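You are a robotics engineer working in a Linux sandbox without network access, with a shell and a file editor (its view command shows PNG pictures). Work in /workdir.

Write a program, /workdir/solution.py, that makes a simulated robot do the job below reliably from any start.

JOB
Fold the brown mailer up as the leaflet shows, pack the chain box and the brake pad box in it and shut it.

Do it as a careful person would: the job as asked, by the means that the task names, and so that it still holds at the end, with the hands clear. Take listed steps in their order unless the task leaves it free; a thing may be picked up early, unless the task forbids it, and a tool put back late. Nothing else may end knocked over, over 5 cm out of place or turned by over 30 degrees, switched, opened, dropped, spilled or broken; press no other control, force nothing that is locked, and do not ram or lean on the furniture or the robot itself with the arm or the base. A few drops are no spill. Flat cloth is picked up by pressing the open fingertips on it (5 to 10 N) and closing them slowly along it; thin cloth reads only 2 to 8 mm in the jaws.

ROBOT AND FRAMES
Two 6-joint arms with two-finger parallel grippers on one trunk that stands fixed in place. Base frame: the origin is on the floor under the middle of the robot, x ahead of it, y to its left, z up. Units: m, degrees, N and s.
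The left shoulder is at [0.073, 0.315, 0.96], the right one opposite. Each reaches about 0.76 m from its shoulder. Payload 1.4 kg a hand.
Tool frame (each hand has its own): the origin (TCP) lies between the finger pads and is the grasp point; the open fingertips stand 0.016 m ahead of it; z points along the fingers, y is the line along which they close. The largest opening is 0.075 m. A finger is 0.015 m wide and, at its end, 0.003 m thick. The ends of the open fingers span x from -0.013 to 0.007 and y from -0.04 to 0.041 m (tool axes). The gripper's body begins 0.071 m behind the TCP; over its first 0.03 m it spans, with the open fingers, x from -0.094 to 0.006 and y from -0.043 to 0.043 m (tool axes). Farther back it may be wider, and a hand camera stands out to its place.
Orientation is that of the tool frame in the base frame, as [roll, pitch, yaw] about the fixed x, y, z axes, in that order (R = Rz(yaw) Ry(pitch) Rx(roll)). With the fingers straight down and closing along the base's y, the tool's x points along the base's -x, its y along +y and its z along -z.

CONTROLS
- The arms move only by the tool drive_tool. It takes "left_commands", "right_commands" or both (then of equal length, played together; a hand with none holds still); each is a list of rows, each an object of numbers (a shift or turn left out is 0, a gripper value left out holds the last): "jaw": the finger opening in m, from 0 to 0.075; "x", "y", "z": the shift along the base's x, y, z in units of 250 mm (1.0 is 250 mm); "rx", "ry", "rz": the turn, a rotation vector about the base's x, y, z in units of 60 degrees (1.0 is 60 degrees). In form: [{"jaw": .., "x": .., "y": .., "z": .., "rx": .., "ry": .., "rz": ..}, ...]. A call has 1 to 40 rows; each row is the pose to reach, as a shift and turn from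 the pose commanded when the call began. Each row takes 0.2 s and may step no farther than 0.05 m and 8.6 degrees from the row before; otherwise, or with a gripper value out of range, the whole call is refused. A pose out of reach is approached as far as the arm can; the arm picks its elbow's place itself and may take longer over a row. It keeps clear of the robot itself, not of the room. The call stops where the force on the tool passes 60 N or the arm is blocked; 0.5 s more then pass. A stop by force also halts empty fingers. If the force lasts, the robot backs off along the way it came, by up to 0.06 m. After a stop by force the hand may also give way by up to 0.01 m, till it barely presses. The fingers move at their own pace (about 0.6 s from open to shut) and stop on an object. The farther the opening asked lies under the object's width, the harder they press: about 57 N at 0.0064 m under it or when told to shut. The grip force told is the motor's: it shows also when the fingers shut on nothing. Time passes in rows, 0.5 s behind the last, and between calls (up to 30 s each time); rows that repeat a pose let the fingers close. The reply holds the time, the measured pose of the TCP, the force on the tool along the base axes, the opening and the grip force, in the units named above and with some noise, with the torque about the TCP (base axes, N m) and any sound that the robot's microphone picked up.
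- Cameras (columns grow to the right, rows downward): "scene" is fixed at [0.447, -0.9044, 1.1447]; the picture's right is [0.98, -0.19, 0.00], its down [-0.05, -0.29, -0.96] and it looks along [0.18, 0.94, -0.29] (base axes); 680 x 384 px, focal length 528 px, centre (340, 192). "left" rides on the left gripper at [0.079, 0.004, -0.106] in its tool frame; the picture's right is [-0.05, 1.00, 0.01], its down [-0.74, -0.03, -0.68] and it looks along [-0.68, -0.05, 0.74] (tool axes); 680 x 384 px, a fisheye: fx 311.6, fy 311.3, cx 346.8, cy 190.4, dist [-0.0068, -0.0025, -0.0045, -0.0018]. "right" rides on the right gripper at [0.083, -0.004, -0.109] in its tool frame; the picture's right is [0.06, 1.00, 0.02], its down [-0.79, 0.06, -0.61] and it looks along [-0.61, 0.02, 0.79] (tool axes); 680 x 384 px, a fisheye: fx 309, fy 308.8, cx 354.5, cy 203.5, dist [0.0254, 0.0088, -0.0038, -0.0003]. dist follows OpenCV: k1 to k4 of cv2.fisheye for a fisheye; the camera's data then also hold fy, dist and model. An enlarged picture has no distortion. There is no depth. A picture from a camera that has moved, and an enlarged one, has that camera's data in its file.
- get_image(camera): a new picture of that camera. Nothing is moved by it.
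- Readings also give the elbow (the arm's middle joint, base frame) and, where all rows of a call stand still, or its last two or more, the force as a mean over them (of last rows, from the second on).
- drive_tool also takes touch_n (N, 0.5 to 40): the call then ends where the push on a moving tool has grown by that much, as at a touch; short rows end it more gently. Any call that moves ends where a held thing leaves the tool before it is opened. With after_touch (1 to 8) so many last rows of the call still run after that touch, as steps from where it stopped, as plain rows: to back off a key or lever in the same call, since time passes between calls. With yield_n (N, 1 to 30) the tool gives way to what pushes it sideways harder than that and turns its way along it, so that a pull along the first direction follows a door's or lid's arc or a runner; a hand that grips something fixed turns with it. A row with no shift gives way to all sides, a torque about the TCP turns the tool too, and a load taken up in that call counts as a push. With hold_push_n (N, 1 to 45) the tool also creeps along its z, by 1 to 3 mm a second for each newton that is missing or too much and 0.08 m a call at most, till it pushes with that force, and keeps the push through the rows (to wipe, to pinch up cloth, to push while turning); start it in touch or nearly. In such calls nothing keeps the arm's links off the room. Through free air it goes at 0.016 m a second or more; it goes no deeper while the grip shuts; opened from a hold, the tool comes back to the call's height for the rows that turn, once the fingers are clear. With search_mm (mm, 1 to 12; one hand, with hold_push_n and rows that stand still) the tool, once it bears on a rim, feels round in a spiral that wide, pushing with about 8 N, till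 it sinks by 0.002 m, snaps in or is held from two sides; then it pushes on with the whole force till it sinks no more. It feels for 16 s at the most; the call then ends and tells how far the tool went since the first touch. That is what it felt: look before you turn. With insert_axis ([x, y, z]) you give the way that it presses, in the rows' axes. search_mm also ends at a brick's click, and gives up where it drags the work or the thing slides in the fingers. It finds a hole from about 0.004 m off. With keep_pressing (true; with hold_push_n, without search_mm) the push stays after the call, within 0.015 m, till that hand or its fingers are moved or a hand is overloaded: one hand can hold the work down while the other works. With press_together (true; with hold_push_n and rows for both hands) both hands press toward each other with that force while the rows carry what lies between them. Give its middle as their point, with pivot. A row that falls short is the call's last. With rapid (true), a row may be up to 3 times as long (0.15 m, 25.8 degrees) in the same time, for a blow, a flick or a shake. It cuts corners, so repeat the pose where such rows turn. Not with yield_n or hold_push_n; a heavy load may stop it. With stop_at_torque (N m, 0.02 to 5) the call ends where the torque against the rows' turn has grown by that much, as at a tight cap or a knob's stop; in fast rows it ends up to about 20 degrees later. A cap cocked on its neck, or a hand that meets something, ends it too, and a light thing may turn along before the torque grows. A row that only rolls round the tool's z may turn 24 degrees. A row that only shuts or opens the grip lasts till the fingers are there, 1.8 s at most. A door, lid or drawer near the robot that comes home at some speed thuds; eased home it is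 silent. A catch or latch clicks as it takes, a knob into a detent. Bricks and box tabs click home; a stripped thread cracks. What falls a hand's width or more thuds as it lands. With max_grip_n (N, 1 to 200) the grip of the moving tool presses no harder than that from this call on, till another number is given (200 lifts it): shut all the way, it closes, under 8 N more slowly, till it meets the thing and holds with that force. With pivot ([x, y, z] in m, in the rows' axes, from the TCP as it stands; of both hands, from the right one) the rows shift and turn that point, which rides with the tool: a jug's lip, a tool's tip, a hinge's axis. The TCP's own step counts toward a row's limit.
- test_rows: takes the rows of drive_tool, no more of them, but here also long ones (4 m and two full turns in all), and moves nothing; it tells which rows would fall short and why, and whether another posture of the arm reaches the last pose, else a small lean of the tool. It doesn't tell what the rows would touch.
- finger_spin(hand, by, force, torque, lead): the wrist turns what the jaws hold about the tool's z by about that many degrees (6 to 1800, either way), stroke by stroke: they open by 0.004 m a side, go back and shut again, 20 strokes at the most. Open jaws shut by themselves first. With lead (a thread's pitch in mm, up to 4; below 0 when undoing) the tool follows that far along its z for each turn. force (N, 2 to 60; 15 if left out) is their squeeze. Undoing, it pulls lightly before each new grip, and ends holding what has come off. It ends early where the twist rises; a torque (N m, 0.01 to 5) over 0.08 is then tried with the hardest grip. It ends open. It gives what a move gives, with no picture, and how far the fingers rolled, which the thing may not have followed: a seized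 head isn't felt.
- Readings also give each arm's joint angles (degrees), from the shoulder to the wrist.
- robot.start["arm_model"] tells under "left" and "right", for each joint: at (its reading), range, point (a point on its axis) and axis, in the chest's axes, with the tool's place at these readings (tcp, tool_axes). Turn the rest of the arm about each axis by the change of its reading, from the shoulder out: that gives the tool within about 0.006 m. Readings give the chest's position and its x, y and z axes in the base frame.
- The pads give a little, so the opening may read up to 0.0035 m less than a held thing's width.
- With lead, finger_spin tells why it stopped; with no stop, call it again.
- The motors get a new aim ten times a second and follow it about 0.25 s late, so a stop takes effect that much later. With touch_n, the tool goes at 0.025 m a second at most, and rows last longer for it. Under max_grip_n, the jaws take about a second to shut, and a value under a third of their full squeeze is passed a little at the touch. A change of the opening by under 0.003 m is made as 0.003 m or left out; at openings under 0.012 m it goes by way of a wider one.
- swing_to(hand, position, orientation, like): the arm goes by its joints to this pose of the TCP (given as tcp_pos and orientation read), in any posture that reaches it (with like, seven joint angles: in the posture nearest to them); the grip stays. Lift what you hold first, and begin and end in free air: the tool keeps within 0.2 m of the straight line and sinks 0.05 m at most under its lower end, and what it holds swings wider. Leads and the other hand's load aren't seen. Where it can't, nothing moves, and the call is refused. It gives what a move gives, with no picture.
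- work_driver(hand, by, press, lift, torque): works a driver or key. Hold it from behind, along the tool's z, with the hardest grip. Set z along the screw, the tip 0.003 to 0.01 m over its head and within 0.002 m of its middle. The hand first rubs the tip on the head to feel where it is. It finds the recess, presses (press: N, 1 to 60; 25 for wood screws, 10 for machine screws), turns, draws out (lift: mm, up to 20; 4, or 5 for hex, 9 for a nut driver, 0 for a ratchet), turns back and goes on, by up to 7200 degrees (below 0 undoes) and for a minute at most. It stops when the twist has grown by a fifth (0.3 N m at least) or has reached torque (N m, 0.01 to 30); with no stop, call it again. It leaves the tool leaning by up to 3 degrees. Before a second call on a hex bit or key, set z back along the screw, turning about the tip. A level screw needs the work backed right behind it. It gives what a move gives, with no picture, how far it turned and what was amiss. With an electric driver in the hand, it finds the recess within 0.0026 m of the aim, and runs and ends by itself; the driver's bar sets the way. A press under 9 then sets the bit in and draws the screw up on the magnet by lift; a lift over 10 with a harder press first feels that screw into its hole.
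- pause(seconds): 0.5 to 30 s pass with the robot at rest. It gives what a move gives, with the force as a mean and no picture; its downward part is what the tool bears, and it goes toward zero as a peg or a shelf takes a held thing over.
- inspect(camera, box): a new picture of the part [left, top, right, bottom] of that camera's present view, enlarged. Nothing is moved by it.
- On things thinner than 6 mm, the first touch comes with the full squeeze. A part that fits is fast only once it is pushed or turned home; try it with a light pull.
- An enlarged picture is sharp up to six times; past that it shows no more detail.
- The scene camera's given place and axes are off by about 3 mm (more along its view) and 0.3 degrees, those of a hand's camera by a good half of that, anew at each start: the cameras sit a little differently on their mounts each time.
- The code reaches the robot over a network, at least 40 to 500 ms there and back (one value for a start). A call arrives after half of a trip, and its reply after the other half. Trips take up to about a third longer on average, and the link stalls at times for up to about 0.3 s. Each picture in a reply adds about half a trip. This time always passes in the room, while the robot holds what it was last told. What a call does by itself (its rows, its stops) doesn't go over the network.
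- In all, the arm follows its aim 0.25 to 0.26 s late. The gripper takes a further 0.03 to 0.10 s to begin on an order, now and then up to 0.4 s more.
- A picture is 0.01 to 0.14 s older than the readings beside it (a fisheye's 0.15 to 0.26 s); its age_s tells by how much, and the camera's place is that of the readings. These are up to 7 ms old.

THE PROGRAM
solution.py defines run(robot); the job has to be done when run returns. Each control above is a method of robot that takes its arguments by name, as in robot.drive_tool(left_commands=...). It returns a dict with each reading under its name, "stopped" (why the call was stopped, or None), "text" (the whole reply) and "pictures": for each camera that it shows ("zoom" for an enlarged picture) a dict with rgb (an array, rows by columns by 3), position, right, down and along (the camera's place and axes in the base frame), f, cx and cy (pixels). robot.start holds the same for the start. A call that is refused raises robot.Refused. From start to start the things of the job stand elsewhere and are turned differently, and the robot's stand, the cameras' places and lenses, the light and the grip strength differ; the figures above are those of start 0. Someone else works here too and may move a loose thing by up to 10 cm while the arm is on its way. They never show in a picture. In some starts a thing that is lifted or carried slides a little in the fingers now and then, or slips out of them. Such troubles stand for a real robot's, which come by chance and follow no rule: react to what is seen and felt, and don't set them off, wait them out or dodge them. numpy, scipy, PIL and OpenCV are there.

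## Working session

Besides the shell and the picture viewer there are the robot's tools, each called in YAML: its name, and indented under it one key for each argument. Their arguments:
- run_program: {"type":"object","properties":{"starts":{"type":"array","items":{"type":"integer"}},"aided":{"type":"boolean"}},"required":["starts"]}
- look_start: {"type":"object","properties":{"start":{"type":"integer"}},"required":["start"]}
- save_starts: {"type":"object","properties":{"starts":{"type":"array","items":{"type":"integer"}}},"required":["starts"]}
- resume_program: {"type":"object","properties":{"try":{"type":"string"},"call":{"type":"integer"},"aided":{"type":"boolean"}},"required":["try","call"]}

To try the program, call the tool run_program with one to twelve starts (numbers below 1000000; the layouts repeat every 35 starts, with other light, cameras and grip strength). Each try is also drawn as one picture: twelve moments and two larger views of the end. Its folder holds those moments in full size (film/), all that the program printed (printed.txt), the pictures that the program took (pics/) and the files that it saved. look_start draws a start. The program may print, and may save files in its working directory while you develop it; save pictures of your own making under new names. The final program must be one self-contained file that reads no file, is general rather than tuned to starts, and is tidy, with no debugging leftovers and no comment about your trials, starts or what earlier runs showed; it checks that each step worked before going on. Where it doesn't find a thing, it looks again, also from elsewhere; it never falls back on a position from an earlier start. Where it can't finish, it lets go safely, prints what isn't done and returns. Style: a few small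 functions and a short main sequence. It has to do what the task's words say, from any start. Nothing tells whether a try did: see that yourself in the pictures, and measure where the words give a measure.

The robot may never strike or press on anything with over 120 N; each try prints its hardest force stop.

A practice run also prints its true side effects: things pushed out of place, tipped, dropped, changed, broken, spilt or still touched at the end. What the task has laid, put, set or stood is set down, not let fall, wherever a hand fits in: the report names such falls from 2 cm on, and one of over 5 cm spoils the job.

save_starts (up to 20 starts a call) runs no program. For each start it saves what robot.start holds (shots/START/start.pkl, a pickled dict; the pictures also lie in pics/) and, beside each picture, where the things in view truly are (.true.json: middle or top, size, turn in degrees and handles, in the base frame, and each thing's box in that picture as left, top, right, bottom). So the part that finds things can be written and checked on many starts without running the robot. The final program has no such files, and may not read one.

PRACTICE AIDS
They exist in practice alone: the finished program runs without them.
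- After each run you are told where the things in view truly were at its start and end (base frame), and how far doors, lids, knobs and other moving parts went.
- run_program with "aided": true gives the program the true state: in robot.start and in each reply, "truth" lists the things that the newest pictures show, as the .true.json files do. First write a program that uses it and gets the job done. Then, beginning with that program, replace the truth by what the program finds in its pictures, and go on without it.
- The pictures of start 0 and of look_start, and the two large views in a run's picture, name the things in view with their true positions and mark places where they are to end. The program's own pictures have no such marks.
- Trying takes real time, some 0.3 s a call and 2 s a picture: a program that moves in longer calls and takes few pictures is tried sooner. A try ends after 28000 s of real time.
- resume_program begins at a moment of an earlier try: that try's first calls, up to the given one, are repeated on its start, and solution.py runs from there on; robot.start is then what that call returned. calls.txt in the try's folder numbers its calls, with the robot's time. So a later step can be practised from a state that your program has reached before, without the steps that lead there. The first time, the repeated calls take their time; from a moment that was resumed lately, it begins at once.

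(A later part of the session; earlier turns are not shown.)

```bash
cd /workdir; cat src/a_geometry.py src/c_arm.py src/d_motion.py
```

```text
"""Fold the mailer as the leaflet shows, pack the chain box and the brake pad box, and shut it.

Lengths are in mm and angles in degrees. The world frame lies under the base frame, z = 0 on the mat.
The mailer's frame lies under the middle of its floor, x to its right side and y toward its lid.
A hand's pose is that of the point between its fingertips.
"""
import re
from contextlib import suppress
from functools import cached_property

import cv2
import numpy as np
from numpy.linalg import inv, norm
from scipy.spatial.transform import Rotation

X, Y, Z = np.eye(3)
LEFT, RIGHT = -1, 1


class Trouble(Exception):
    """A step did not work."""


# ---------------------------------------------------------------- geometry

def rot(axis, angle=1.0):
    return cv2.Rodrigues(np.radians(angle) * np.asarray(axis, float))[0]


def pose(turn=np.eye(3), place=(0, 0, 0)):
    result = np.eye(4)
    result[:3, :3], result[:3, 3] = turn, place
    return result


def shift(x=0, y=0, z=0):
    return pose(place=(x, y, z))


def from_axes(axes, metres):
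    return pose(Rotation.from_matrix(np.transpose(axes)).as_matrix(), 1000 * np.array(metres))


def about(point, axis, angle=1.0):
    turn = rot(axis, angle)
    return pose(turn, point - turn @ point)


def lying(x, y, yaw):
    return pose(rot(Z, yaw), (x, y, 0))


def twist(six):
    return pose(rot(six[3:]), six[:3])


def untwist(frame):
    return np.r_[frame[:3, 3], Rotation.from_matrix(frame[:3, :3]).as_rotvec(degrees=True)]


def carry(frame, points):
    return np.asarray(points, float) @ frame[:3, :3].T + frame[:3, 3]


def heading(angle):
    return rot(Z, angle)[:, 0]


def bearing(vector):
    return np.degrees(np.arctan2(vector[1], vector[0]))


def wrap(angle, period=360):
    return (angle + period / 2) % period - period / 2


def hand_at(point, camera, lean=0, toward=0):
    """Fingers down with the camera on the given bearing, then leaning toward another bearing."""
    return pose(rot(heading(toward + 90), lean) @ rot(Z, camera) @ np.diag([1.0, -1, -1]), point)


def jacobian(function, values, step=0.01):
    here = function(values)
    return here, np.array([function(values + d) - here for d in step * np.eye(len(values))]).T / step


# ---------------------------------------------------------------- the arms

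JOINTS = [0, 1, 3, 4, 5, 6]
TIPS = shift(1.5, 0, 16)
LINK_WEIGHTS = np.array([14.4, 9.6, 4.6, 3.9, 6.9])
PUSH_STEP = 2.5
GIVE = np.array([0.27, 0.22, 0.3, 5, 5, 6])  # of each joint, per N m
# An arm's errors: joint offsets, sag of four joints per N m, camera tilt, place over the mat, shoulder tilt.
USUAL_ERRORS = np.r_[np.zeros(6), 0.04, 0.13, 0.45, 0.9, 0, 0, 0, 0, 0, -740, 0, -0.7]
ERROR_SPREAD = np.r_[0.4, 0.6, 0.6, 3, 2, 2, 0.04, 0.06, 0.15, 0.2, [0.15] * 3, 15, 3, 20, 0.3, 0.4]


class Arm:
    """One arm's kinematics, with the errors between its readings and its true pose."""

    def __init__(self, start, side):
        self.side, self.name = side, 'left' if side == LEFT else 'right'
        model = {key: np.array(value) for key, value in start['arm_model'][self.name].items()}
        chest = from_axes(start['chest axes'], start['chest position'])
        self.zero, self.range = model['at'][JOINTS], model['range'][JOINTS]
        self.points = carry(chest, 1000 * model['point'][JOINTS])
        axes = model['axis'][JOINTS] @ chest[:3, :3].T
        self.axes = axes / norm(axes, axis=1)[:, None]
        self.tips = chest @ from_axes(model['tool_axes'], model['tcp']) @ TIPS
        self.errors, self.mat_tint, self.pickup = USUAL_ERRORS, None, None
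        self.read(start)
        self.aim, self.order, self.jaw = self.joints, self.reading, self.opening
        self.push = self.load = np.zeros(3)
        lens = start['pictures'][self.name]
        self.mount = inv(self.reading) @ from_axes([lens['right'], lens['down'], lens['along']], lens['position'])

    def read(self, reply):
        self.joints = np.array(reply[self.name + '_joint angles'])[JOINTS]
        turn = Rotation.from_euler('xyz', reply[self.name + '_orientation'], degrees=True).as_matrix()
        self.reading = from_axes(turn.T, reply[self.name + '_tcp_pos']) @ TIPS
        self.opening = 1000 * reply[self.name + '_grip_width']
        self.force = np.array(reply[self.name + '_wrist_force'])

    def chain(self, joints):
        """The hand's pose and each joint's point and axis, in the base frame of a faultless arm."""
        frame, points, axes = np.eye(4), np.zeros((6, 3)), np.zeros((6, 3))
        for j, angle in enumerate(joints - self.zero):
            points[j], axes[j] = carry(frame, self.points[j]), frame[:3, :3] @ self.axes[j]
            frame = frame @ about(self.points[j], self.axes[j], angle)
        return frame @ self.tips, points, axes

    def slack(self, joints, errors):
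        """How far the joints truly stand from their readings."""
        hand, points, axes = self.chain(joints)
        centres = np.vstack([(points[1:4] + points[2:5]) / 2, points[5] - 40 * hand[:3, 2],
                             carry(hand, (-42, 0, -106))])
        levers = np.array([LINK_WEIGHTS[j:] @ (centres[j:] - points[j + 1]) for j in range(4)]) / 1000
        torques = axes[1:5, 1] * levers[:, 0] - axes[1:5, 0] * levers[:, 1]
        return errors[:6] + np.r_[0, errors[6:10] * torques, 0]

    def stand(self, errors):
        return shift(*errors[13:16]) @ about(self.points[1], (*errors[16:], 0))

    def true_pose(self, joints, errors=None):
        errors = self.errors if errors is None else errors
        return self.stand(errors) @ self.chain(joints + self.slack(joints, errors))[0]

    def correction(self, joints, errors=None):
        """What takes a pose that is read at these joints to the true one."""
        return self.true_pose(joints, errors) @ inv(self.chain(joints)[0])

    @property
    def goal(self):
        return self.true_pose(self.aim)

    @property
    def hand(self):
        return self.correction(self.joints) @ self.reading

    @property
    def lag(self):
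        """How far the fingertips trail their goal; the arm bends under its push by more than the readings tell."""
        return (self.goal - self.hand)[:3, 3] + 0.8 * self.load

    def step_to(self, aim):
        """Take the next aim, with the soft joints wound up for the push that the fingertips are to give."""
        hand, points, axes = self.chain(aim)
        self.load = self.load + (self.push - self.load) / max(1, norm(self.push - self.load) / PUSH_STEP)
        torques = np.cross(axes, hand[:3, 3] - points) @ self.load / 1000
        step = untwist(inv(self.order) @ self.chain(aim + GIVE * torques)[0])
        self.aim, self.order = aim, self.order @ twist(step / max(1, norm(step[:3]) / 46, norm(step[3:]) / 8.5))

    def rows(self, aims):
        """The rows of one call that lead through these aims."""
        begin, rows = self.order @ inv(TIPS), []
        for aim in aims:
            self.step_to(aim)
            tcp = self.order @ inv(TIPS)
            values = *(tcp - begin)[:3, 3] / 250, *untwist(tcp @ inv(begin))[3:] / 60, min(self.jaw, 75) / 1000
            rows.append(dict(zip(('x', 'y', 'z', 'rx', 'ry', 'rz', 'jaw'), map(float, values))))
        return rows

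    def handiest(self, poses):
        """The first of these poses that leaves the arm room in its joints, else the one that leaves most."""
        def room(target):
            joints, margin = self.solve(target)
            return min(margin - 10, joints[2] - 70, 0)

        return max(poses, key=room)

    def solve(self, target, seed=None):
        """The joint readings that bring the hand to a pose, and their margin to the joints' limits."""
        target = inv(self.stand(self.errors)) @ target
        if seed is None:
            swing = bearing(carry(target, (-45, 0, -190)) - self.points[0])
            seed = (self.side * swing, 40, 70, 50, 90, self.side * wrap(swing - bearing(-target[:3, 0])))
        joints = np.array(seed, float)
        for _ in range(40):
            hand, points, axes = self.chain(joints)
            turn = cv2.Rodrigues(target[:3, :3] @ hand[:3, :3].T)[0].ravel()
            miss = np.r_[target[:3, 3] - hand[:3, 3], 200 * turn]
            if norm(miss) < 0.05:
                break
            slope = np.hstack([np.cross(axes, hand[:3, 3] - points), 200 * axes])
            step = np.degrees(np.linalg.solve(slope @ slope.T + 10 * np.eye(6), slope @ miss))
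            joints += step * min(1, 25 / abs(step).max())
        joints = wrap(joints - self.slack(joints - self.errors[:6], self.errors))
        margin = min((joints - self.range[:, 0]).min(), (self.range[:, 1] - joints).min())
        return joints, margin if norm(miss) < 1 else -90 - norm(miss)

    def within_limits(self, joints):
        """Where the wrist is at its stop, the hand's lean gives way and the fingertips keep their place."""
        place = self.chain(joints)[0][:3, 3]
        joints = joints.clip(*(self.range + (2, -2)).T)
        for _ in range(3):
            hand, points, axes = self.chain(joints)
            joints[:3] += np.degrees(np.linalg.solve(np.cross(axes, hand[:3, 3] - points)[:3].T, place - hand[:3, 3]))
        return joints


class Rig:
    """Moves the hands, in true poses of the world frame, and takes pictures."""

    def __init__(self, robot):
        self.robot = robot
        self.arms = {side: Arm(robot.start, side) for side in (LEFT, RIGHT)}
        self.unsure, self.came_in, self.clicks = set(self.arms), {}, 0

    def call(self, control, **arguments):
        reply = getattr(self.robot, control)(**arguments)
        for arm in self.arms.values():
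            arm.read(reply)
        self.clicks += sum(line.count('click') for line in re.findall(r'heard.*', reply['text']))
        return reply

    def wait(self, seconds):
        self.call('pause', seconds=seconds)

    def play(self, tracks, **options):
        """Run rows of joint angles, for one arm or both."""
        count = min(40, max(map(len, tracks.values())))
        arms, before = [self.arms[side] for side in tracks], {side: arm.reading for side, arm in self.arms.items()}
        rows = {arm.name + '_commands': arm.rows([*track, *[track[-1]] * count][:count]) for arm, track in zip(arms, tracks.values())}
        reply = self.call('drive_tool', **rows, **options)
        stopped, short = reply['stopped'], re.findall(r'short by ([\d.]+) m and ([\d.]+)', reply['text'])
        if stopped or short:
            self.unsure |= set(self.arms)
        if stopped:  # a stop makes each arm's order the pose that it had under its load
            for side, arm in self.arms.items():
                arm.order = arm.reading if side in tracks else before[side]
        if stopped and 'left the tool' in stopped:
            count = int(re.search(r'\d+|$', stopped)[0] or count) - 1
            tracks = {side: [*tracks.get(side, []), *[tracks.get(side, [arm.aim])[-1]] * 8] for side, arm in self.arms.items()}
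        elif stopped or any(1000 * float(metres) + float(degrees) > 12 for metres, degrees in short):
            for arm in self.arms.values() if stopped else arms:
                arm.aim, arm.order, arm.push, arm.load = arm.joints, arm.order if stopped else arm.reading, 0 * Z, 0 * Z
            raise Trouble('a move fell short (%s)' % (stopped or 'out of reach'))
        if count < max(map(len, tracks.values())):
            self.play({side: track[min(count, len(track) - 1):] for side, track in tracks.items()}, **options)

    def joints_for(self, side, target, seed=None):
        arm = self.arms[side]
        joints, margin = arm.solve(target, seed)
        if margin < -15:
            raise Trouble('a place is out of reach for the %s hand' % arm.name)
        return joints if margin > 2 else arm.within_limits(joints)

    def trace(self, paths, pace=10, **options):
        """Take hands along straight lines through poses, by so many mm a row; two hands keep in step."""
        tracks = {side: [self.arms[side].aim] for side in paths}
        last = [self.arms[side].goal for side in paths]
        for poses in zip(*paths.values()):
            steps = [np.r_[(b - a)[:3, 3], untwist(b @ inv(a))[3:]] for a, b in zip(last, poses)]
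            count = 1 + int(max(max(norm(step[:3]) / pace, norm(step[3:]) / 7) for step in steps))
            for side, start, step in zip(paths, last, steps):
                for part in np.arange(1, count + 1) / count:
                    target = pose(rot(step[3:], part) @ start[:3, :3], start[:3, 3] + part * step[:3])
                    tracks[side].append(self.joints_for(side, target, tracks[side][-1]))
            last = poses
        self.play({side: track[1:] for side, track in tracks.items()}, **options)

    def labour(self, side, path, most=10):
        """Trace against a load: at each pose the push is set anew by how far the soft wrist trails."""
        arm = self.arms[side]
        for target in path:
            self.trace({side: [target]}, 6)
            push = arm.push + 0.2 * arm.lag
            arm.push = push / max(1, norm(push) / most)

    def ease(self, side, path, pace=10):
        """Trace while the push dies away."""
        self.arms[side].push = 0 * Z
        self.trace({side: path}, pace)

    def glide(self, targets):
        """Take hands through free air to poses, joint by joint."""
        tracks = {}
        for side, target in targets.items():
            arm, end = self.arms[side], self.joints_for(side, target)
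            poses = [arm.chain(joints)[0] for joints in np.linspace(arm.aim, end, 9)]
            steps = [untwist(inv(a) @ b) for a, b in zip(poses, poses[1:])]
            count = 1 + int(8 * max(max(norm(step[:3]) / 40, norm(step[3:]) / 8) for step in steps))
            tracks[side] = np.linspace(arm.aim, end, count + 1)[1:]
        self.play(tracks)
        for side in self.unsure & set(targets):
            self.restate(self.arms[side])

    def rise(self, *sides, height=90):
        """Stop pushing and take the hands straight up."""
        if any(self.arms[side].push.any() for side in sides):
            self.press(dict.fromkeys(sides, 0 * Z))
        goals = {side: self.arms[side].goal for side in sides}
        self.trace({side: [shift(z=max(0, height - goal[2, 3])) @ goal] for side, goal in goals.items()}, 20)

    def reach(self, targets, jaw, height=120):
        """Go up, over and gently down to poses."""
        self.rise(*targets, height=height)
        for side in targets:
            self.arms[side].jaw = jaw
        self.glide({side: shift(z=height - target[2, 3]) @ target for side, target in targets.items()})
        self.trace({side: [shift(z=6) @ target, shift(z=3) @ target, target] for side, target in targets.items()}, 20)

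    def restate(self, arm):
        """Rows are relative: give the pose once outright, so that the robot's order is known."""
        tcp = arm.order @ inv(TIPS)
        angles = Rotation.from_matrix(tcp[:3, :3]).as_euler('xyz', degrees=True)
        self.call('swing_to', hand=arm.name, position=list(tcp[:3, 3] / 1000), orientation=list(angles))
        self.unsure.discard(arm.side)

    def park(self, *sides):
        self.glide({side: hand_at((290, -430 * side, 200), 180 + 30 * side) for side in sides})

    def grip(self, side, jaw, force=200):
        self.arms[side].jaw = jaw
        self.play({side: [self.arms[side].aim] * 2}, max_grip_n=force)

    def press(self, pushes):
        """Push with these forces from where the hands stand, and through the moves that follow."""
        for side, push in pushes.items():
            self.arms[side].push = push
        count = 1 + int(max(norm(arm.push - arm.load) for arm in self.arms.values()) / PUSH_STEP)
        self.play({side: [self.arms[side].aim] * count for side in pushes})

    def look(self, side):
        arm = self.arms[side]
        self.wait(0.5)
        return View(self.robot.get_image(camera=arm.name)['pictures'][arm.name], arm)
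```

```bash
cd /workdir; cat dev/tr; echo; for s in 12 8; do echo == $s; sed -n '/^S17/,$p' runs/077_start$s/log.txt | cut -c1-200 | head -20; done; dev/tr 571 590 077_start12 | cut -c1-200; echo; dev/tr 649 664 077_start8 | cut -c1-200; echo; dev/tr 566 580 077_start14 | cut -c1-200;  echo; dev/tr 592 606 077_start2 | cut -c1-200
```

```text
#!/bin/bash
# tr [first last] : trace lines of the newest run that changed something
d=$(ls -d /workdir/runs/* | tail -1); [ -n "$3" ] && d=/workdir/runs/$3
cut -d' ' -f1,3- $d/trace.txt | grep -v '^#[0-9]* | $' | awk -v a=${1:-0} -v b=${2:-99999} '{n=substr($1,2)+0; if(n>=a&&n<=b)print}'

== 12
S17 @571 folding the tuck flap
  #588 see[-0.2 -0.6 -0.9] l=34/32 tf=-1/0 lw=95/96 rw=96/95 
  not done @588 [474.7  15.2 -84.3] M[-0.6  0.3  0.9] bw=91 fw=90 lbe=90 lfe=90 liw=91 low=90 lwt=88 lw=96 l=32 rwt=76 rw=95
  #592 see[-1.3  2.6 -1. ] l=34/32 tf=-1/0 lw=95/96 rw=96/95 
  #602 see[-1.6  0.2 -0.5] l=34/36 tf=-1/0 lw=95/96 rw=96/95 
  trouble @602 a place is out of reach for the right hand
  #608 see[-0.7  0.7 -0.9] l=34/36 tf=-1/0 lw=95/96 rw=96/95 
  #618 see[-0.5 -4.  -1.2] l=34/36 tf=-1/0 lw=95/96 rw=96/95 
== 8
S17 @649 folding the tuck flap
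  #663 see[-0.6  0.8 -0.2] l=36/31 tf=55/0 lw=97/95 rw=103/96 
S18 @663 shutting the lid
  #673 see[0.5 0.4 0.2] l=36/35 tf=55/0 lw=97/95 rw=103/95 
  #704 see[-0.6  1.5 -0.2] l=56/54 tf=64/0 lw=97/95 rw=103/95 
  not done @704 [447.2  46.2 -93.3] M[1.5 0.7 0.2] lbe=90 lfe=90 liw=99 low=90 lwt=80 lw=95 l=54 riw=102 row=90 rwt=77 rw=95
  #708 see[-0.4  1.9 -0.3] l=56/54 tf=64/0 lw=97/95 rw=103/95 
  #718 see[-0.2  0.3  0.1] l=56/54 tf=64/0 lw=97/95 rw=103/95 
  trouble @718 a place is out of reach for the right hand
  #724 see[ 1.   0.6 -0.2] l=56/54 tf=64/0 lw=97/95 rw=103/95 
  #734 see[ 0.7 -0.7 -0.4] l=56/54 tf=64/0 lw=97/95 rw=103/95 
  #768 see[0.3 0.6 0.8] l=89/55 tf=92/0 lw=97/95 rw=103/95 
#572 L[-184 -18 129] e[0 -1 -1] w30 R[185 -15 131] e[0 0 1] w50 | 
#573 R[20 57 179] e[0 -1 1] w50 | 
#574 R[19 57 179] e[-1 0 0] w2 | 
#575 R[21 56 176] e[1 -1 -3] p[0 0 -8] w2 | 
#576 R[24 58 118] e[4 -16 -49] p[0 0 -8] w2 | M[524 20 -83] tf=4 l=60 bw=91
#578 R[29 33 141] e[9 -20 -34] p[0 0 -8] w3 | M[484 10 -86] tf=-5 l=47
#579 R[23 44 159] e[3 -10 -16] w2 | M[476 16 -83] tf=10 l=34
#580 R[20 49 168] e[0 -4 -7] w20 | tf=0
#581 R[19 3 217] e[-1 2 0] w20 | l=32
#582 R[184 -15 131] e[-1 0 1] w20 | 
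#583 R[197 -8 253] e[-1 0 0] w75 | 
#586 R[137 -63 272] e[-1 1 -1] w75 | 
#590 L[-187 -78 129] e[0 -1 -1] w30 R[198 -10 158] e[1 1 -1] w75 | 

#650 L[-186 -18 129] e[2 -2 -1] w30 R[186 -16 131] e[1 -1 1] w50 | 
#651 R[20 56 178] e[0 -1 0] w50 | 
#652 R[20 57 178] e[0 -1 0] w2 | tf=0
#653 R[21 56 176] e[1 -1 -3] p[0 0 -8] w2 | 
#654 R[23 56 118] e[3 -19 -49] p[0 0 -8] w3 | M[507 -20 -84] tf=3 l=60 bw=91
#656 R[27 32 142] e[7 -22 -33] p[0 0 -8] w3 | M[468 -29 -86] tf=-5 l=46
#657 R[24 44 161] e[4 -10 -14] w3 | M[461 -25 -84] tf=10 l=33
#658 R[21 51 172] e[1 -2 -3] w20 | M[459 -25 -84] tf=0
#659 R[20 1 218] e[0 0 0] w20 | l=31
#660 R[186 -15 129] e[1 0 -1] w20 | 
#661 R[192 -23 268] e[-1 -2 0] w75 | 
#664 L[-469 -123 200] e[0 -1 0] w30 R[192 -70 268] e[-1 -2 0] w75 | 

#567 L[-184 -16 129] e[0 0 -1] w30 R[185 -14 130] e[0 1 0] w50 | 
#568 R[19 57 179] e[-1 0 1] w50 | 
#569 R[20 57 177] e[0 0 -1] w2 | tf=1
#570 R[21 56 174] e[1 -1 -5] p[0 0 -8] w2 | 
#571 R[19 72 162] e[-1 -3 -6] p[0 0 -8] w2 | tf=87 tilt=8
#572 | tilt=6
#573 R[21 50 168] e[1 -3 -7] p[0 0 -8] w2 | tf=54 tilt=0
#574 R[19 52 174] e[-1 -1 -1] w2 | 
#575 R[19 52 174] e[-1 -1 -1] w20 | tf=51
#576 R[19 2 216] e[-1 1 -1] w20 | 
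#577 R[185 -15 130] e[0 0 0] w20 | 
#578 R[202 13 258] e[-1 0 0] w75 | 

#593 L[-184 -16 130] e[-1 -1 0] w30 R[187 -16 131] e[2 -1 1] w50 | 
#594 R[20 56 181] e[0 -1 2] w50 | 
#595 R[20 56 180] e[0 -1 1] w2 | tf=0
#596 R[21 55 176] e[1 -2 -2] p[0 0 -8] w2 | 
#597 R[19 69 163] e[-1 -5 -4] p[0 0 -8] w2 | tf=86 tilt=8
#598 | l=-2
#599 R[21 49 170] e[1 -4 -4] p[0 0 -8] w2 | tf=54 tilt=0
#600 R[19 51 176] e[-1 -2 1] w2 | M[418 -1 -87]
#601 R[19 51 175] e[-1 -2 0] w20 | tf=51
#602 R[21 0 218] e[1 -1 1] w20 | 
#603 R[186 -17 131] e[1 -2 1] w20 | 
#604 R[210 17 249] e[1 0 1] w75 | 
```

```bash
cd /workdir; dev/tr 633 665 077_start3 | cut -c1-200; echo; dev/tr 621 653 077_start9 | cut -c1-200; echo; dev/tr 580 611 077_start14 | cut -c1-200
```

```text
#634 L[-180 -25 131] e[0 0 1] w30 R[184 -15 129] e[-1 0 -1] w50 | 
#635 R[25 66 209] e[0 1 0] w50 | 
#636 R[25 51 200] e[0 0 -1] w50 | l=0
#637 R[24 35 193] e[-1 2 1] w50 | tf=53 l=5 bw=91
#638 R[24 26 185] e[-1 1 0] w50 | tf=60 l=8
#639 R[25 22 177] e[0 -1 1] p[0 -1 0] w50 | tf=68 l=11
#640 R[24 20 168] e[-1 -2 2] p[0 -1 0] w50 | tf=78 l=13
#641 R[23 19 161] e[-2 -4 3] p[0 0 -1] w50 | tf=90
#642 R[23 13 141] e[-2 1 4] p[1 0 -1] w47 | M[432 9 -85] tf=97 l=20
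#643 R[24 -3 128] e[-1 -1 2] p[1 0 -2] w47 | l=33
#644 R[30 -14 111] e[5 -2 -5] p[2 0 -3] w47 | M[437 5 -85] tf=89 l=50
#645 R[29 -22 98] e[4 -2 -5] p[1 1 -2] w47 | l=59
#646 R[28 -24 91] e[3 1 -2] p[0 1 -2] w47 | M[444 6 -84] tf=81 l=65
#647 R[28 -27 81] e[2 1 -1] p[0 1 -2] w47 | l=71
#648 L[-186 -15 131] e[-1 0 1] w0 | M[446 6 -84] tf=77
#649 L[-55 -1 128] e[0 1 2] w0 | 
#650 L[-56 -15 110] e[0 1 0] w0 | 
#651 L[-55 -21 101] e[0 0 1] w0 | 
#652 L[-54 -23 94] e[1 3 3] w0 | M[451 8 -82] tf=64 l=74
#653 R[52 -39 107] e[-1 0 -1] w58 | tf=55
#654 R[185 -15 130] e[0 0 0] w58 | 
#655 L[-56 -30 81] e[-1 -2 1] p[0 -1 -1] w0 | l=82
#656 L[-54 -28 73] e[1 1 4] p[0 0 -1] w0 | tf=48 l=86
#657 L[-55 -27 69] e[0 2 0] p[0 0 -8] w0 | tf=40 fw=91
#659 L[-52 -27 73] e[3 2 4] w0 | tf=42
#660 L[-186 -14 130] e[-1 1 0] w0 | 
#662 R[161 15 190] e[-1 -1 0] w75 | tf=44

#622 L[-183 -14 129] e[0 0 -1] w30 R[188 -12 130] e[3 3 0] w50 | 
#623 R[25 64 210] e[0 -1 1] w50 | 
#624 R[25 51 200] e[0 1 -1] w50 | l=1
#625 R[23 33 194] e[-2 1 1] w50 | tf=56 l=6
#626 R[24 26 185] e[-1 1 1] w50 | tf=63 l=8
#627 R[24 22 177] e[-1 0 1] w50 | tf=70 l=10
#628 R[26 20 167] e[1 -1 1] p[1 -1 0] w50 | tf=81 bw=91
#629 R[26 18 159] e[1 -5 2] p[1 0 -1] w50 | tf=93
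#630 R[23 16 139] e[-2 4 2] p[1 1 -1] w47 | tf=110 l=13
#631 R[23 1 128] e[-2 3 2] p[1 0 -2] w47 | l=25
#632 R[25 -12 116] e[0 1 0] p[2 -1 -3] w48 | l=38
#633 R[29 -28 97] e[4 -8 -7] p[2 -1 -3] w47 | tf=96 l=58
#634 R[29 -32 88] e[4 -7 -5] p[2 0 -2] w47 | l=64
#635 R[22 -33 83] e[-3 -6 1] p[1 2 -2] w48 | l=66 fw=91
#636 L[-184 -16 130] e[1 -1 0] w0 | 
#637 L[-55 -1 128] e[1 0 2] w0 | 
#638 L[-55 -17 108] e[0 -2 -1] w0 | 
#639 L[-55 -20 102] e[0 2 2] w0 | 
#640 L[-51 -16 96] e[4 9 6] w0 | 
#641 L[-52 -19 95] e[3 6 4] w0 R[52 -39 108] e[-1 1 0] w57 | tf=62 l=69
#642 R[184 -15 130] e[-1 0 0] w57 | 
#643 L[-58 -36 78] e[-3 -9 -3] p[-1 -2 -1] w0 | l=83
#644 L[-52 -26 73] e[3 4 4] p[0 0 -1] w0 | l=85 tf=57
#645 L[-53 -24 70] e[2 5 1] p[0 0 -8] w0 | tf=50
#646 L[-53 -25 69] e[2 4 0] p[0 0 -8] w0 | tf=45
#647 L[-51 -26 72] e[4 3 3] w0 | 
#648 L[-185 -15 127] e[0 0 -3] w0 | 
#650 R[167 30 196] e[0 -1 1] w75 | tf=50

#581 L[-182 -16 129] e[0 0 -1] w30 R[185 -16 129] e[0 -1 -1] w50 | 
#582 R[25 64 209] e[0 -1 0] w50 | 
#583 R[25 50 199] e[0 0 -1] w50 | l=1
#584 R[24 35 194] e[-1 2 1] w50 | tf=54 l=5
#585 R[23 24 185] e[-2 -1 0] w50 | tf=62 l=8 bw=91
#586 R[25 22 176] e[0 0 0] p[1 0 0] w50 | tf=70 l=10
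#587 R[25 20 168] e[0 -2 2] p[1 0 0] w50 | tf=80
#588 R[25 19 159] e[0 -4 2] p[1 0 0] w50 | tf=92
#589 R[24 14 140] e[-1 2 3] p[1 1 -1] w47 | tf=107 l=13
#590 R[24 -1 127] e[-1 1 1] p[2 0 -2] w47 | tf=110 l=26
#591 R[25 -12 115] e[0 0 0] p[2 0 -2] w48 | l=37
#592 R[26 -22 100] e[1 -2 -3] p[2 0 -3] w48 | tf=108 l=50
#593 R[27 -27 89] e[2 -3 -4] p[2 1 -2] w47 | l=60
#594 R[28 -29 78] e[3 -1 -4] p[2 1 -2] w47 | tf=106 l=68
#595 L[-185 -14 130] e[0 1 0] w0 | 
#596 L[-55 -1 127] e[0 0 0] w0 | 
#597 L[-55 -17 109] e[0 -1 0] w0 | 
#598 L[-55 -21 101] e[0 1 1] w0 | 
#599 L[-51 -17 95] e[4 8 5] w0 | 
#600 R[53 -39 107] e[-1 0 -1] w57 | tf=103
#601 R[184 -15 128] e[-1 0 -2] w57 | 
#602 L[-58 -34 78] e[-3 -6 -3] p[-1 -1 -1] w0 | l=82 tf=96
#603 L[-56 -31 68] e[-1 -1 -1] p[0 0 -1] w0 | l=89 tf=91
#604 L[-60 -32 63] e[-5 -3 -6] p[0 0 -8] w0 | l=91 tf=88
#606 L[-56 -28 68] e[-1 1 -1] w0 | 
#607 L[-185 -15 129] e[0 0 -1] w0 | 
#609 R[162 20 196] e[0 0 -1] w75 | 
```

```bash
cd /workdir/dev; cat > /tmp/w.py <<E
import numpy as np
def st(l,f,rf,rb,Mf=330,Ml=290,W=4):
    l_,t=np.radians(l),np.radians(l+f)
    d=lambda a:np.array([-np.sin(a),np.cos(a)]); n=lambda a:np.array([-np.cos(a),-np.sin(a)])
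    P=104.2*d(l_)+rf*d(t);F1=Mf/rf*n(t);M=P[0]*F1[1]-P[1]*F1[0]
    N2=max(0,(Ml-M)/rb);F=F1+N2*n(l_)
    E=104.2*d(l_)+55.8*d(t)+(54,64.5)
    return F,F[0]/(W-F[1]),np.linalg.norm(P-rb*d(l_))+2,E,N2
for f,rf,rb in((108,39,69),(116,39,69),(116,44,55),(116,44,45),(116,44,35),(116,48,40),(116,48,30),(124,44,45)):
    print(f,rf,rb,'jaw %.0f'%st(0,f,rf,rb)[2],' | '.join('%d: F%s mu%.2f'%(l,st(l,f,rf,rb)[0].round(1),st(l,f,rf,rb)[1]) for l in(18,40,50,58,64)),st(58,f,rf,rb)[3].round(),st(66,f,rf,rb)[3].round())
E
python /tmp/w.py; sed -n 1,142p ../src/h_boxes.py; cat chk.py | head -40
```

```text
108 39 69 jaw 46 18: F[ 1.8 -7.9] mu0.15 | 40: F[ 4.6 -6.6] mu0.43 | 50: F[ 5.7 -5.8] mu0.58 | 58: F[ 6.4 -4.9] mu0.72 | 64: F[ 6.9 -4.2] mu0.84 [-48.  66.] [-47.  51.]
116 39 69 jaw 41 18: F[ 1.1 -7.6] mu0.09 | 40: F[ 3.9 -6.7] mu0.36 | 50: F[ 5.  -5.9] mu0.50 | 58: F[ 5.8 -5.1] mu0.63 | 64: F[ 6.3 -4.5] mu0.74 [-40.  64.] [-39.  51.]
116 44 55 jaw 52 18: F[-0.  -7.1] mu-0.00 | 40: F[ 2.6 -6.6] mu0.25 | 50: F[ 3.7 -6. ] mu0.37 | 58: F[ 4.5 -5.4] mu0.48 | 64: F[ 5.1 -4.9] mu0.57 [-40.  64.] [-39.  51.]
116 44 45 jaw 58 18: F[-1.2 -7.5] mu-0.10 | 40: F[ 1.7 -7.4] mu0.15 | 50: F[ 3. -7.] mu0.27 | 58: F[ 3.9 -6.5] mu0.37 | 64: F[ 4.6 -6. ] mu0.45 [-40.  64.] [-39.  51.]
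116 44 35 jaw 66 18: F[-3.  -8.1] mu-0.25 | 40: F[ 0.2 -8.6] mu0.02 | 50: F[ 1.7 -8.4] mu0.14 | 58: F[ 2.9 -8.1] mu0.24 | 64: F[ 3.7 -7.8] mu0.32 [-40.  64.] [-39.  51.]
116 48 40 jaw 63 18: F[-1.7 -7.1] mu-0.16 | 40: F[ 1.  -7.2] mu0.09 | 50: F[ 2.3 -6.9] mu0.21 | 58: F[ 3.2 -6.5] mu0.30 | 64: F[ 3.9 -6.2] mu0.38 [-40.  64.] [-39.  51.]
116 48 30 jaw 70 18: F[-3.9 -7.8] mu-0.33 | 40: F[-0.7 -8.7] mu-0.06 | 50: F[ 0.8 -8.7] mu0.06 | 58: F[ 2.  -8.5] mu0.16 | 64: F[ 2.9 -8.2] mu0.24 [-40.  64.] [-39.  51.]
124 44 45 jaw 52 18: F[-2.5 -7.3] mu-0.22 | 40: F[ 0.5 -7.7] mu0.04 | 50: F[ 1.8 -7.5] mu0.15 | 58: F[ 2.8 -7.2] mu0.25 | 64: F[ 3.6 -6.9] mu0.33 [-32.  64.] [-32.  52.]
# ---------------------------------------------------------------- making room, packing

def mat_front(mailer, y):
    corners = mailer.mat[np.argsort(mailer.mat[:, 0])[:2]]
    return np.polyval(np.polyfit(corners[:, 1], corners[:, 0], 1), y)


def way_home(mailer):
    """The shift and turn that bring the mailer toward the place where both hands can work on it."""
    x, y, yaw = mailer.place
    return np.r_[max(412, mat_front(mailer, 0) + 15) - x, -y, np.clip(wrap(-90 - yaw), -55, 55)]


def find_box(rig, mailer, name):
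    """Look for a box on one side of the mailer, then on the other."""
    for side in rig.arms:
        withdraw(rig, mailer, side)
    for side in (LEFT, RIGHT) if name == CHAIN else (RIGHT, LEFT):
        for x, y in ((410, 310), (410, 430), (360, 210), (470, 210)):
            place = spot_box(look_at(rig, side, np.array([x, -side * y, 0]), 380, -5, -100 * side), name)
            if place is not None:
                return place
        rig.park(side)
    raise Trouble('the %s is not to be seen' % name)


def box_grasp(arm, place):
    home = bearing(arm.points[0][:2] - place[:2]) + 15 * arm.side
    camera = home + wrap(place[2] - home, 180)
    return hand_at((*place[:2], 4), camera, 25, camera)


def holds_box(arm, name):
    if abs(arm.opening - BOX_SIZE[name][1]) > 12:
        raise Trouble('the %s is not in the hand' % name)


def take_box(rig, name, place):
    """Close in on a box, looking again on the way, and pick it up; returns the side of the hand that has it."""
    side = LEFT if place[1] > 0 else RIGHT
    arm = rig.arms[side]
    rig.park(-side)
    for distance in (260, 185):
        place = spot_box(look_at(rig, side, np.r_[place[:2], 18], distance, 6, bearing(box_grasp(arm, place)[:3, 0])), name)
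        if place is None:
            raise Trouble('the %s is no longer there' % name)
    arm.pickup = box_grasp(arm, place)
    rig.trace({side: [shift(z=up) @ arm.pickup for up in (26, 4, 0)]}, 20)
    if arm.lag[2] < -6:
        raise Trouble('a finger came down on the %s' % name)
    rig.grip(side, 0, 7)
    rig.wait(1)
    rig.rise(side, height=22)
    holds_box(arm, name)
    return side


def clear_box(rig, mailer, name):
    """Stand a box well to the side, unless it lies there."""
    place = find_box(rig, mailer, name)
    if abs(place[1]) < 275 + BOX_SIZE[name][0] / 2:
        side = take_box(rig, name, place)
        y = -side * (300 + BOX_SIZE[name][0] / 2)
        spot = hand_at((max(340, mat_front(mailer, y) + 80), y, 4), -90 * side, 25, -90 * side)
        rig.reach({side: spot}, 0, 35)
        rig.grip(side, 75)
        rig.rise(side, height=120)
        place = find_box(rig, mailer, name)
    return abs(place[1]) >= 275 + BOX_SIZE[name][0] / 2


def slide_blank(rig, mailer, move):
    """Slide the flat blank with a fingertip in each of two opposite nooks of its outline.

    A half-leaning finger digs itself into the mat, so a hand stands either upright or very flat.
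    """
    def nook(side, part, gap=4):
        return carry(lying(*mailer.place + part * move), side * np.r_[139.4 + gap, np.copysign(55.3 + gap, move[2]), 0])

    def at(side, part, gap=4):
        point, shoulder = nook(side, part, gap), rig.arms[side].points[0]
        toward, distance = bearing(shoulder - point), norm((shoulder - point)[:2])
        if norm((shoulder - nook(side, 0))[:2]) < 400:
            return hand_at(point, -105 * side, np.interp(distance, (425, 540), (-3, 25)), toward)
        return hand_at(point, toward + 80 * side, np.interp(distance, (320, 420), (5, 54)), toward)

    rig.reach({side: at(side, 0, 10) for side in rig.arms}, 0, 60)
    rig.press(dict.fromkeys(rig.arms, -2 * Z))
    for part in np.linspace(0, 1, 3 + int(norm(move * (1, 1, 3)) / 10)):
        rig.trace({side: [at(side, part)] for side in rig.arms}, 6)
        if max(norm(arm.lag) for arm in rig.arms.values()) > 22:
            break
    else:
        for _ in range(2):
            rig.press({side: arm.push + (0.3, 0.3, 0) * arm.lag for side, arm in rig.arms.items()})
    rig.rise(LEFT, RIGHT, height=120)
    mailer.place = mailer.place + part * move


def square_blank(rig, mailer):
    """Lay the blank square before the robot."""
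    for slack in (1, 1, 1.2, 1.5, 2, 2):
        rig.park(LEFT)
        view = look_at(rig, RIGHT, carry(mailer.frame, (0, 50, 0)), 350, 5)
        fits = [fit_mailer(Mailer(place, mailer.mat), [view], {}) for place in (mailer.place, search_blank(view))]
        mailer.place = max(fits, key=lambda fit: fit[1])[0].place
        rig.park(RIGHT)
        if (abs(way_home(mailer)) / slack < (10, 15, 4)).all():
            return True
        slide_blank(rig, mailer, way_home(mailer))
    return False


def square_tray(rig, mailer):
    """Slide a tray that has strayed back by its front wall."""
    side = LEFT if mailer.place[1] > 0 else RIGHT
    point = behind_wall(mailer, FRONT, mailer.angles[FRONT], 35, 45, -CARD / 2)
    withdraw(rig, mailer, -side)
    rig.park(-side)
    approach(rig, mailer, side, tongs(mailer, side, point, 25), 40)
    rig.grip(side, 0, 30)
    mailer.place = mailer.place + way_home(mailer)
    rig.trace({side: [tongs(mailer, side, point, 25)]}, 5)
    rig.grip(side, 40)
    observe(rig, mailer, side)


def pack_box(rig, mailer, name, floor):
    """Set a box down in the tray, at the given height, and see that it lies there."""
    side = take_box(rig, name, find_box(rig, mailer, name))
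    arm = rig.arms[side]
    observe(rig, mailer, -side)
    rig.park(-side)
    rig.rise(side, height=110)
    approach(rig, mailer, side, tongs(mailer, side, (0, 10, floor + 12), 22, 16), 0, 100)
    rig.grip(side, max(arm.opening, 50) + 12)
    rig.trace({side: [arm.goal @ shift(z=-50)]})
    observe(rig, mailer, side)
    place = spot_box(look_at(rig, side, carry(mailer.frame, (0, 0, floor)), 380, -6, -135 * side), name, floor)
    return place is not None and norm((place - mailer.place)[:2]) < 40


from off import *
np.set_printoptions(precision=0)
SHORT=lambda n:''.join(w[0] for w in n.split()) if n!='floor' else 'fl'
s0=pickle.load(open('/workdir/shots/0/start.pkl','rb'));ARMS={k:Arm(s0,k) for k in (LEFT,RIGHT)}
def box(P,lo,hi):
    d=np.maximum(np.stack(lo,-1)-P,P-np.stack(hi,-1));return norm(np.maximum(d,0),axis=-1)+np.minimum(d.max(-1),0)
def hand_sdf(P,jaw):
    """P in tip frame; returns dict part->distance"""
    x,y,h=P[:,0],abs(P[:,1]),-P[:,2];Q=np.c_[x,y,h];o=np.ones(len(P))
    t=np.interp(h,[0,28,66,80],[2.5,6.7,21,21]);x0=np.interp(h,[0,62,75],[-5.5,-56,-89]);x1=np.interp(h,[0,80],[5.5,11])
    D={'fing':box(Q,[x0,o*jaw/2,0*o],[x1,jaw/2+t,80*o]),'body':box(Q,[-95.5,-50,80],[5,43,115])}
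    d=np.c_[np.hypot(x+45.5,y)-31,abs(h-170)-55];D['wrist']=norm(np.maximum(d,0),axis=1)+np.minimum(d.max(1),0)
    D['cam']=np.minimum(box(Q,[-20,-9,128],[85,6,140]),norm(Q-(88,0,132),axis=1)-24)
    return D
_g=np.stack(np.meshgrid(np.arange(-230,231,3.),np.arange(-120,280,3.)),-1).reshape(-1,2)
PTS={}
for n,p in PANELS.items():
    e=np.vstack([a+r*np.linspace(0,1,40)[:,None] for a,r,_ in zip(*sides_of(p[3]))]);q=np.vstack([_g[outside(p[3],_g)<0],e]);PTS[n]=np.c_[q,np.full(len(q),1.5)]
def hand_pts(jaw): return np.array([(x,y*sg,-h) for sg in(1,-1) for x,y,h in[(11,jaw/2+21,66),(-56,jaw/2+21,62),(-89,jaw/2+21,75),(-95,43,80),(5,43,80),(88,20,132),(110,0,132),(88,0,110),(-45,31,220),(-76,0,220)]])
def check(m,side,T,ch={},jaw=0,label='',thr=10):
    q,mg=ARMS[side].solve(T);F=m.folds(ch);o=[]
    for n,P in PTS.items():
        Q=carry(inv(T)@m.frame@F[n],P);D=hand_sdf(Q,jaw);k=min(D,key=lambda k:D[k].min());d=D[k].min()-1.5
        if d<thr: o.append(f'{SHORT(n)}:{k}{d:.0f}'+(f'@{-Q[D[k].argmin(),2]:.0f}' if k=='fing' else ''))
    low=carry(T,hand_pts(jaw));pts=ARMS[side].chain(q)[1]
    print(f'{label:8s} m{mg:4.0f} q{q} low{low[:,2].min():4.0f} j4z{pts[3,2]-740:4.0f} x{low[:,0].min():4.0f}',*o)
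_c=np.stack(np.meshgrid(np.arange(-100,116,5.),np.arange(-55,56,5.),-np.arange(78,230,5.)),-1).reshape(-1,3)
_D=hand_sdf(_c,0);BODY=_c[np.minimum(np.minimum(_D['body'],_D['wrist']),_D['cam'])<1]
def wound(side,T,F):
    a=ARMS[side];q=a.solve(T)[0];h,p,ax=a.chain(q);return a.true_pose(q+GIVE*(np.cross(ax,h[:3,3]-p)@F)/1000)
def gap(A,B):
    D=hand_sdf(carry(inv(A)@B,BODY),0);return min(D[k].min() for k in('body','wrist','cam'))
def cyl(P,a,b,r):
    u=(b-a)/norm(b-a);t=(P-(a+b)/2)@u;d=np.c_[norm(P-(a+b)/2-t[:,None]*u,axis=1)-r,abs(t)-norm(b-a)/2];return norm(np.maximum(d,0),axis=1)+np.minimum(d.max(1),0)
def arm_sdf(side,T,q,W,jaw):
    a=ARMS[side];h,p,ax=a.chain(q+a.slack(q,a.errors));p=carry(T@inv(h),p);c=carry(T,(-45.5,0,-182.3));u=(p[4]-c)/norm(p[4]-c)
    D=hand_sdf(carry(inv(T),W),jaw);D['j5']=cyl(W,c+30*u,c+100*u,32);D['fore']=np.minimum(cyl(W,p[2],p[3],38),norm(W-p[3],axis=1)-45)
    return D,c+85*u
def clear(m,side,T,ch={},jaw=0,touch=(),other=None,step=3,hmin=35):
    q,mg=ARMS[side].solve(T);F=m.folds(ch);o={'lim':mg,'J3':q[2]-55}
```

```bash
cd /workdir; for r in 076_start0 076_start7 076_start13 077_start2 077_start4 077_start5 077_start6 077_start11; do n=$(grep '^S18' runs/$r/log.txt | sed 's/S18 @\([0-9]*\).*/\1/'); echo "== $r $n"; dev/tr $((n+8)) $((n+14)) $r | sed 's/R\[[^]]*\]//; s/^#[0-9]*//; s/ w[0-9]*//' | tr '\n' ';' | tr -s ' '; echo; done; echo; dev/tr 557 587 077_start5 | cut -c1-150
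```

```text
== 076_start0 645
 e[-1 -2 2] p[1 0 -1] | tf=95; e[-1 3 4] p[1 1 -1] | tf=109 l=12; e[0 1 3] p[2 0 -2] | l=25; e[0 -1 -1] p[2 0 -3] | tf=111 l=38; e[2 -3 -4] p[2 0 -3] | tf=109 l=52; e[2 -2 -4] p[2 1 -3] | l=61; e[3 -1 -3] p[2 1 -2] | M[416 0 -83] l=68;
== 076_start7 608
 e[-1 -3 2] p[0 0 -1] | tf=92; e[0 -1 3] p[1 0 -1] | tf=103 l=18; e[0 -2 1] p[1 1 -2] | tf=106 l=30; e[1 -1 -1] p[1 1 -2] | l=40; e[2 2 -2] p[1 1 -2] | M[432 8 -86] l=51; e[1 3 0] p[0 1 -3] | l=57; e[-1 4 4] p[0 1 -3] | M[435 10 -85] l=62;
== 076_start13 593
 e[0 -3 2] p[0 0 -1] | tf=93; e[1 0 2] p[0 1 -2] | tf=105 l=17; e[1 -2 -1] p[0 1 -2] | l=31; e[1 -2 -2] p[0 1 -3] | l=41; e[1 -1 -1] p[0 2 -3] | tf=107 l=51; e[2 0 -2] p[0 2 -3] | M[420 0 -88] l=59; e[2 0 -2] p[0 2 -3] | l=67;
== 077_start2 606
 e[-1 -4 3] p[-1 0 -2] | tf=91; e[0 0 1] p[-1 1 -3] | tf=108 l=17; e[-1 -1 1] p[-1 1 -3] | l=30; e[0 -2 -1] p[-1 1 -4] | l=40; e[0 -2 -1] p[-1 2 -4] | l=51; e[1 -2 -1] p[-1 2 -3] | l=59; e[1 -2 0] p[-1 2 -3] | tf=105 l=66;
== 077_start4 579
 e[0 -4 2] p[1 0 0] | tf=92; e[-2 3 4] p[1 1 -1] | tf=106 l=13; e[-1 2 2] p[2 0 -2] | tf=108 l=27; e[0 1 1] p[2 0 -3] | l=38; e[1 -5 -5] p[2 0 -3] | tf=102 l=55; e[1 0 0] p[3 1 -2] | M[420 1 -86] l=58 fw=91; e[5 4 -1] p[3 1 -3] | M[423 1 -85] tf=105 l=66;
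== 077_start5 633
 e[0 -5 2] p[0 0 -1] | tf=92; e[1 0 1] p[0 1 -2] | tf=107 l=18; e[1 -2 0] p[0 1 -3] | l=31; e[1 -2 -2] p[0 1 -3] | l=41; e[2 -2 -2] p[-1 2 -3] | l=51; e[1 0 -2] p[-1 2 -3] | M[424 15 -82] l=60; e[1 0 0] p[-1 3 -3] | tf=105 l=66;
== 077_start6 625
 e[0 -5 2] p[0 0 -1] | tf=93; e[-2 3 4] p[0 1 -1] | tf=107 l=13; e[-1 1 1] p[1 0 -2] | tf=110 l=27; e[0 -1 0] p[1 0 -3] | l=38; e[1 -5 -4] p[2 0 -4] | tf=104 l=54; e[1 -1 0] p[2 1 -3] | tf=107 l=58 fw=91; e[2 -1 -2] p[1 1 -4] | M[415 7 -88] l=67;
== 077_start11 682
 e[0 -3 2] p[1 0 -1] | tf=94; e[-2 4 4] p[1 1 -1] | tf=108 l=13; e[-1 2 1] p[1 0 -2] | tf=110 l=26; e[0 0 -1] p[2 -1 -3] | l=38; e[2 -4 -4] p[2 -1 -3] | tf=105 l=53; e[2 -2 -3] p[2 0 -2] | l=59 fw=90; e[2 -2 -3] p[2 1 -2] | l=67;

#558 L[-184 -16 129] e[1 -1 -1] w40 R[185 -12 128] e[0 -1 -2] w30 | 
#559 L[-89 -23 47] e[0 -1 -1] w40 | 
#560 L[-90 -21 47] e[0 1 -1] w9 | 
#561 L[-91 -26 43] e[-2 -4 -5] p[0 0 -15] w9 | 
#562 R[159 15 200] e[1 1 0] w75 | 
#565 L[-89 -24 44] e[-2 -4 -4] p[0 0 -15] w9 R[186 -15 130] e[1 0 0] w43 | 
#566 R[122 90 111] e[0 0 1] w43 | 
#567 R[123 68 108] e[-1 5 0] w42 | rw=19
#568 R[116 53 108] e[-1 7 2] p[0 -1 0] w42 | rw=39
#569 R[105 28 103] e[2 -9 -4] p[0 -3 0] w43 | M[417 7 -84] rw=70
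#570 R[88 29 108] e[2 -4 -1] p[0 -1 0] w43 | rw=90
#571 L[-90 -23 43] e[-3 -3 -5] p[0 0 -15] w9 R[79 35 105] e[7 0 -5] p[-1 -1 1] w43 | M[420 9 -83] rw=95 lwt=86 low=90
#572 L[-93 -24 43] e[-5 -4 -5] p[0 0 -15] w9 R[69 42 107] e[8 5 -3] p[-2 -1 2] w39 | M[423 12 -81] rw=98 lwt=88 liw=92 lw=98 tilt=3
#573 L[-97 -24 43] e[-9 -4 -5] p[0 0 -15] w10 R[60 48 110] e[7 7 0] p[-4 -2 3] w33 | M[425 15 -79] rw=100 lwt=93 liw=87 lw=101 tilt=5
#574 L[-99 -23 43] e[-11 -3 -5] p[0 0 -15] w11 R[55 51 109] e[8 7 -1] p[-5 -3 2] w26 | M[426 17 -78] rw=102 lw=95
#575 R[53 55 108] e[9 7 -1] p[-5 -3 2] w20 | tilt=7
#576 L[-101 -23 43] e[-14 -3 -5] p[0 0 -15] w11 R[51 55 108] e[7 7 -1] p[-5 -3 2] w20 | M[427 20 -78]
#577 L[-98 -23 43] e[-11 -3 -5] p[0 0 -15] w10 R[62 51 102] e[12 10 -7] w35 | lwt=90 liw=90 tilt=3
#578 R[55 39 105] e[5 8 -4] w56 | M[424 20 -80] rw=62 l=1 tilt=0
#579 R[52 28 106] e[2 6 -3] w75 | 
#580 L[-97 -23 43] e[-9 -3 -5] p[0 0 -15] w9 R[185 -14 130] e[0 1 0] w75 | M[421 18 -82]
#581 L[-91 -20 47] e[-4 0 -1] w9 | M[421 14 -82]
#582 L[-89 -21 46] e[-1 -1 -2] w30 | 
#583 L[-184 -16 128] e[1 -1 -2] w30 | 
#584 R[192 8 250] e[0 1 -1] w75 | 
```

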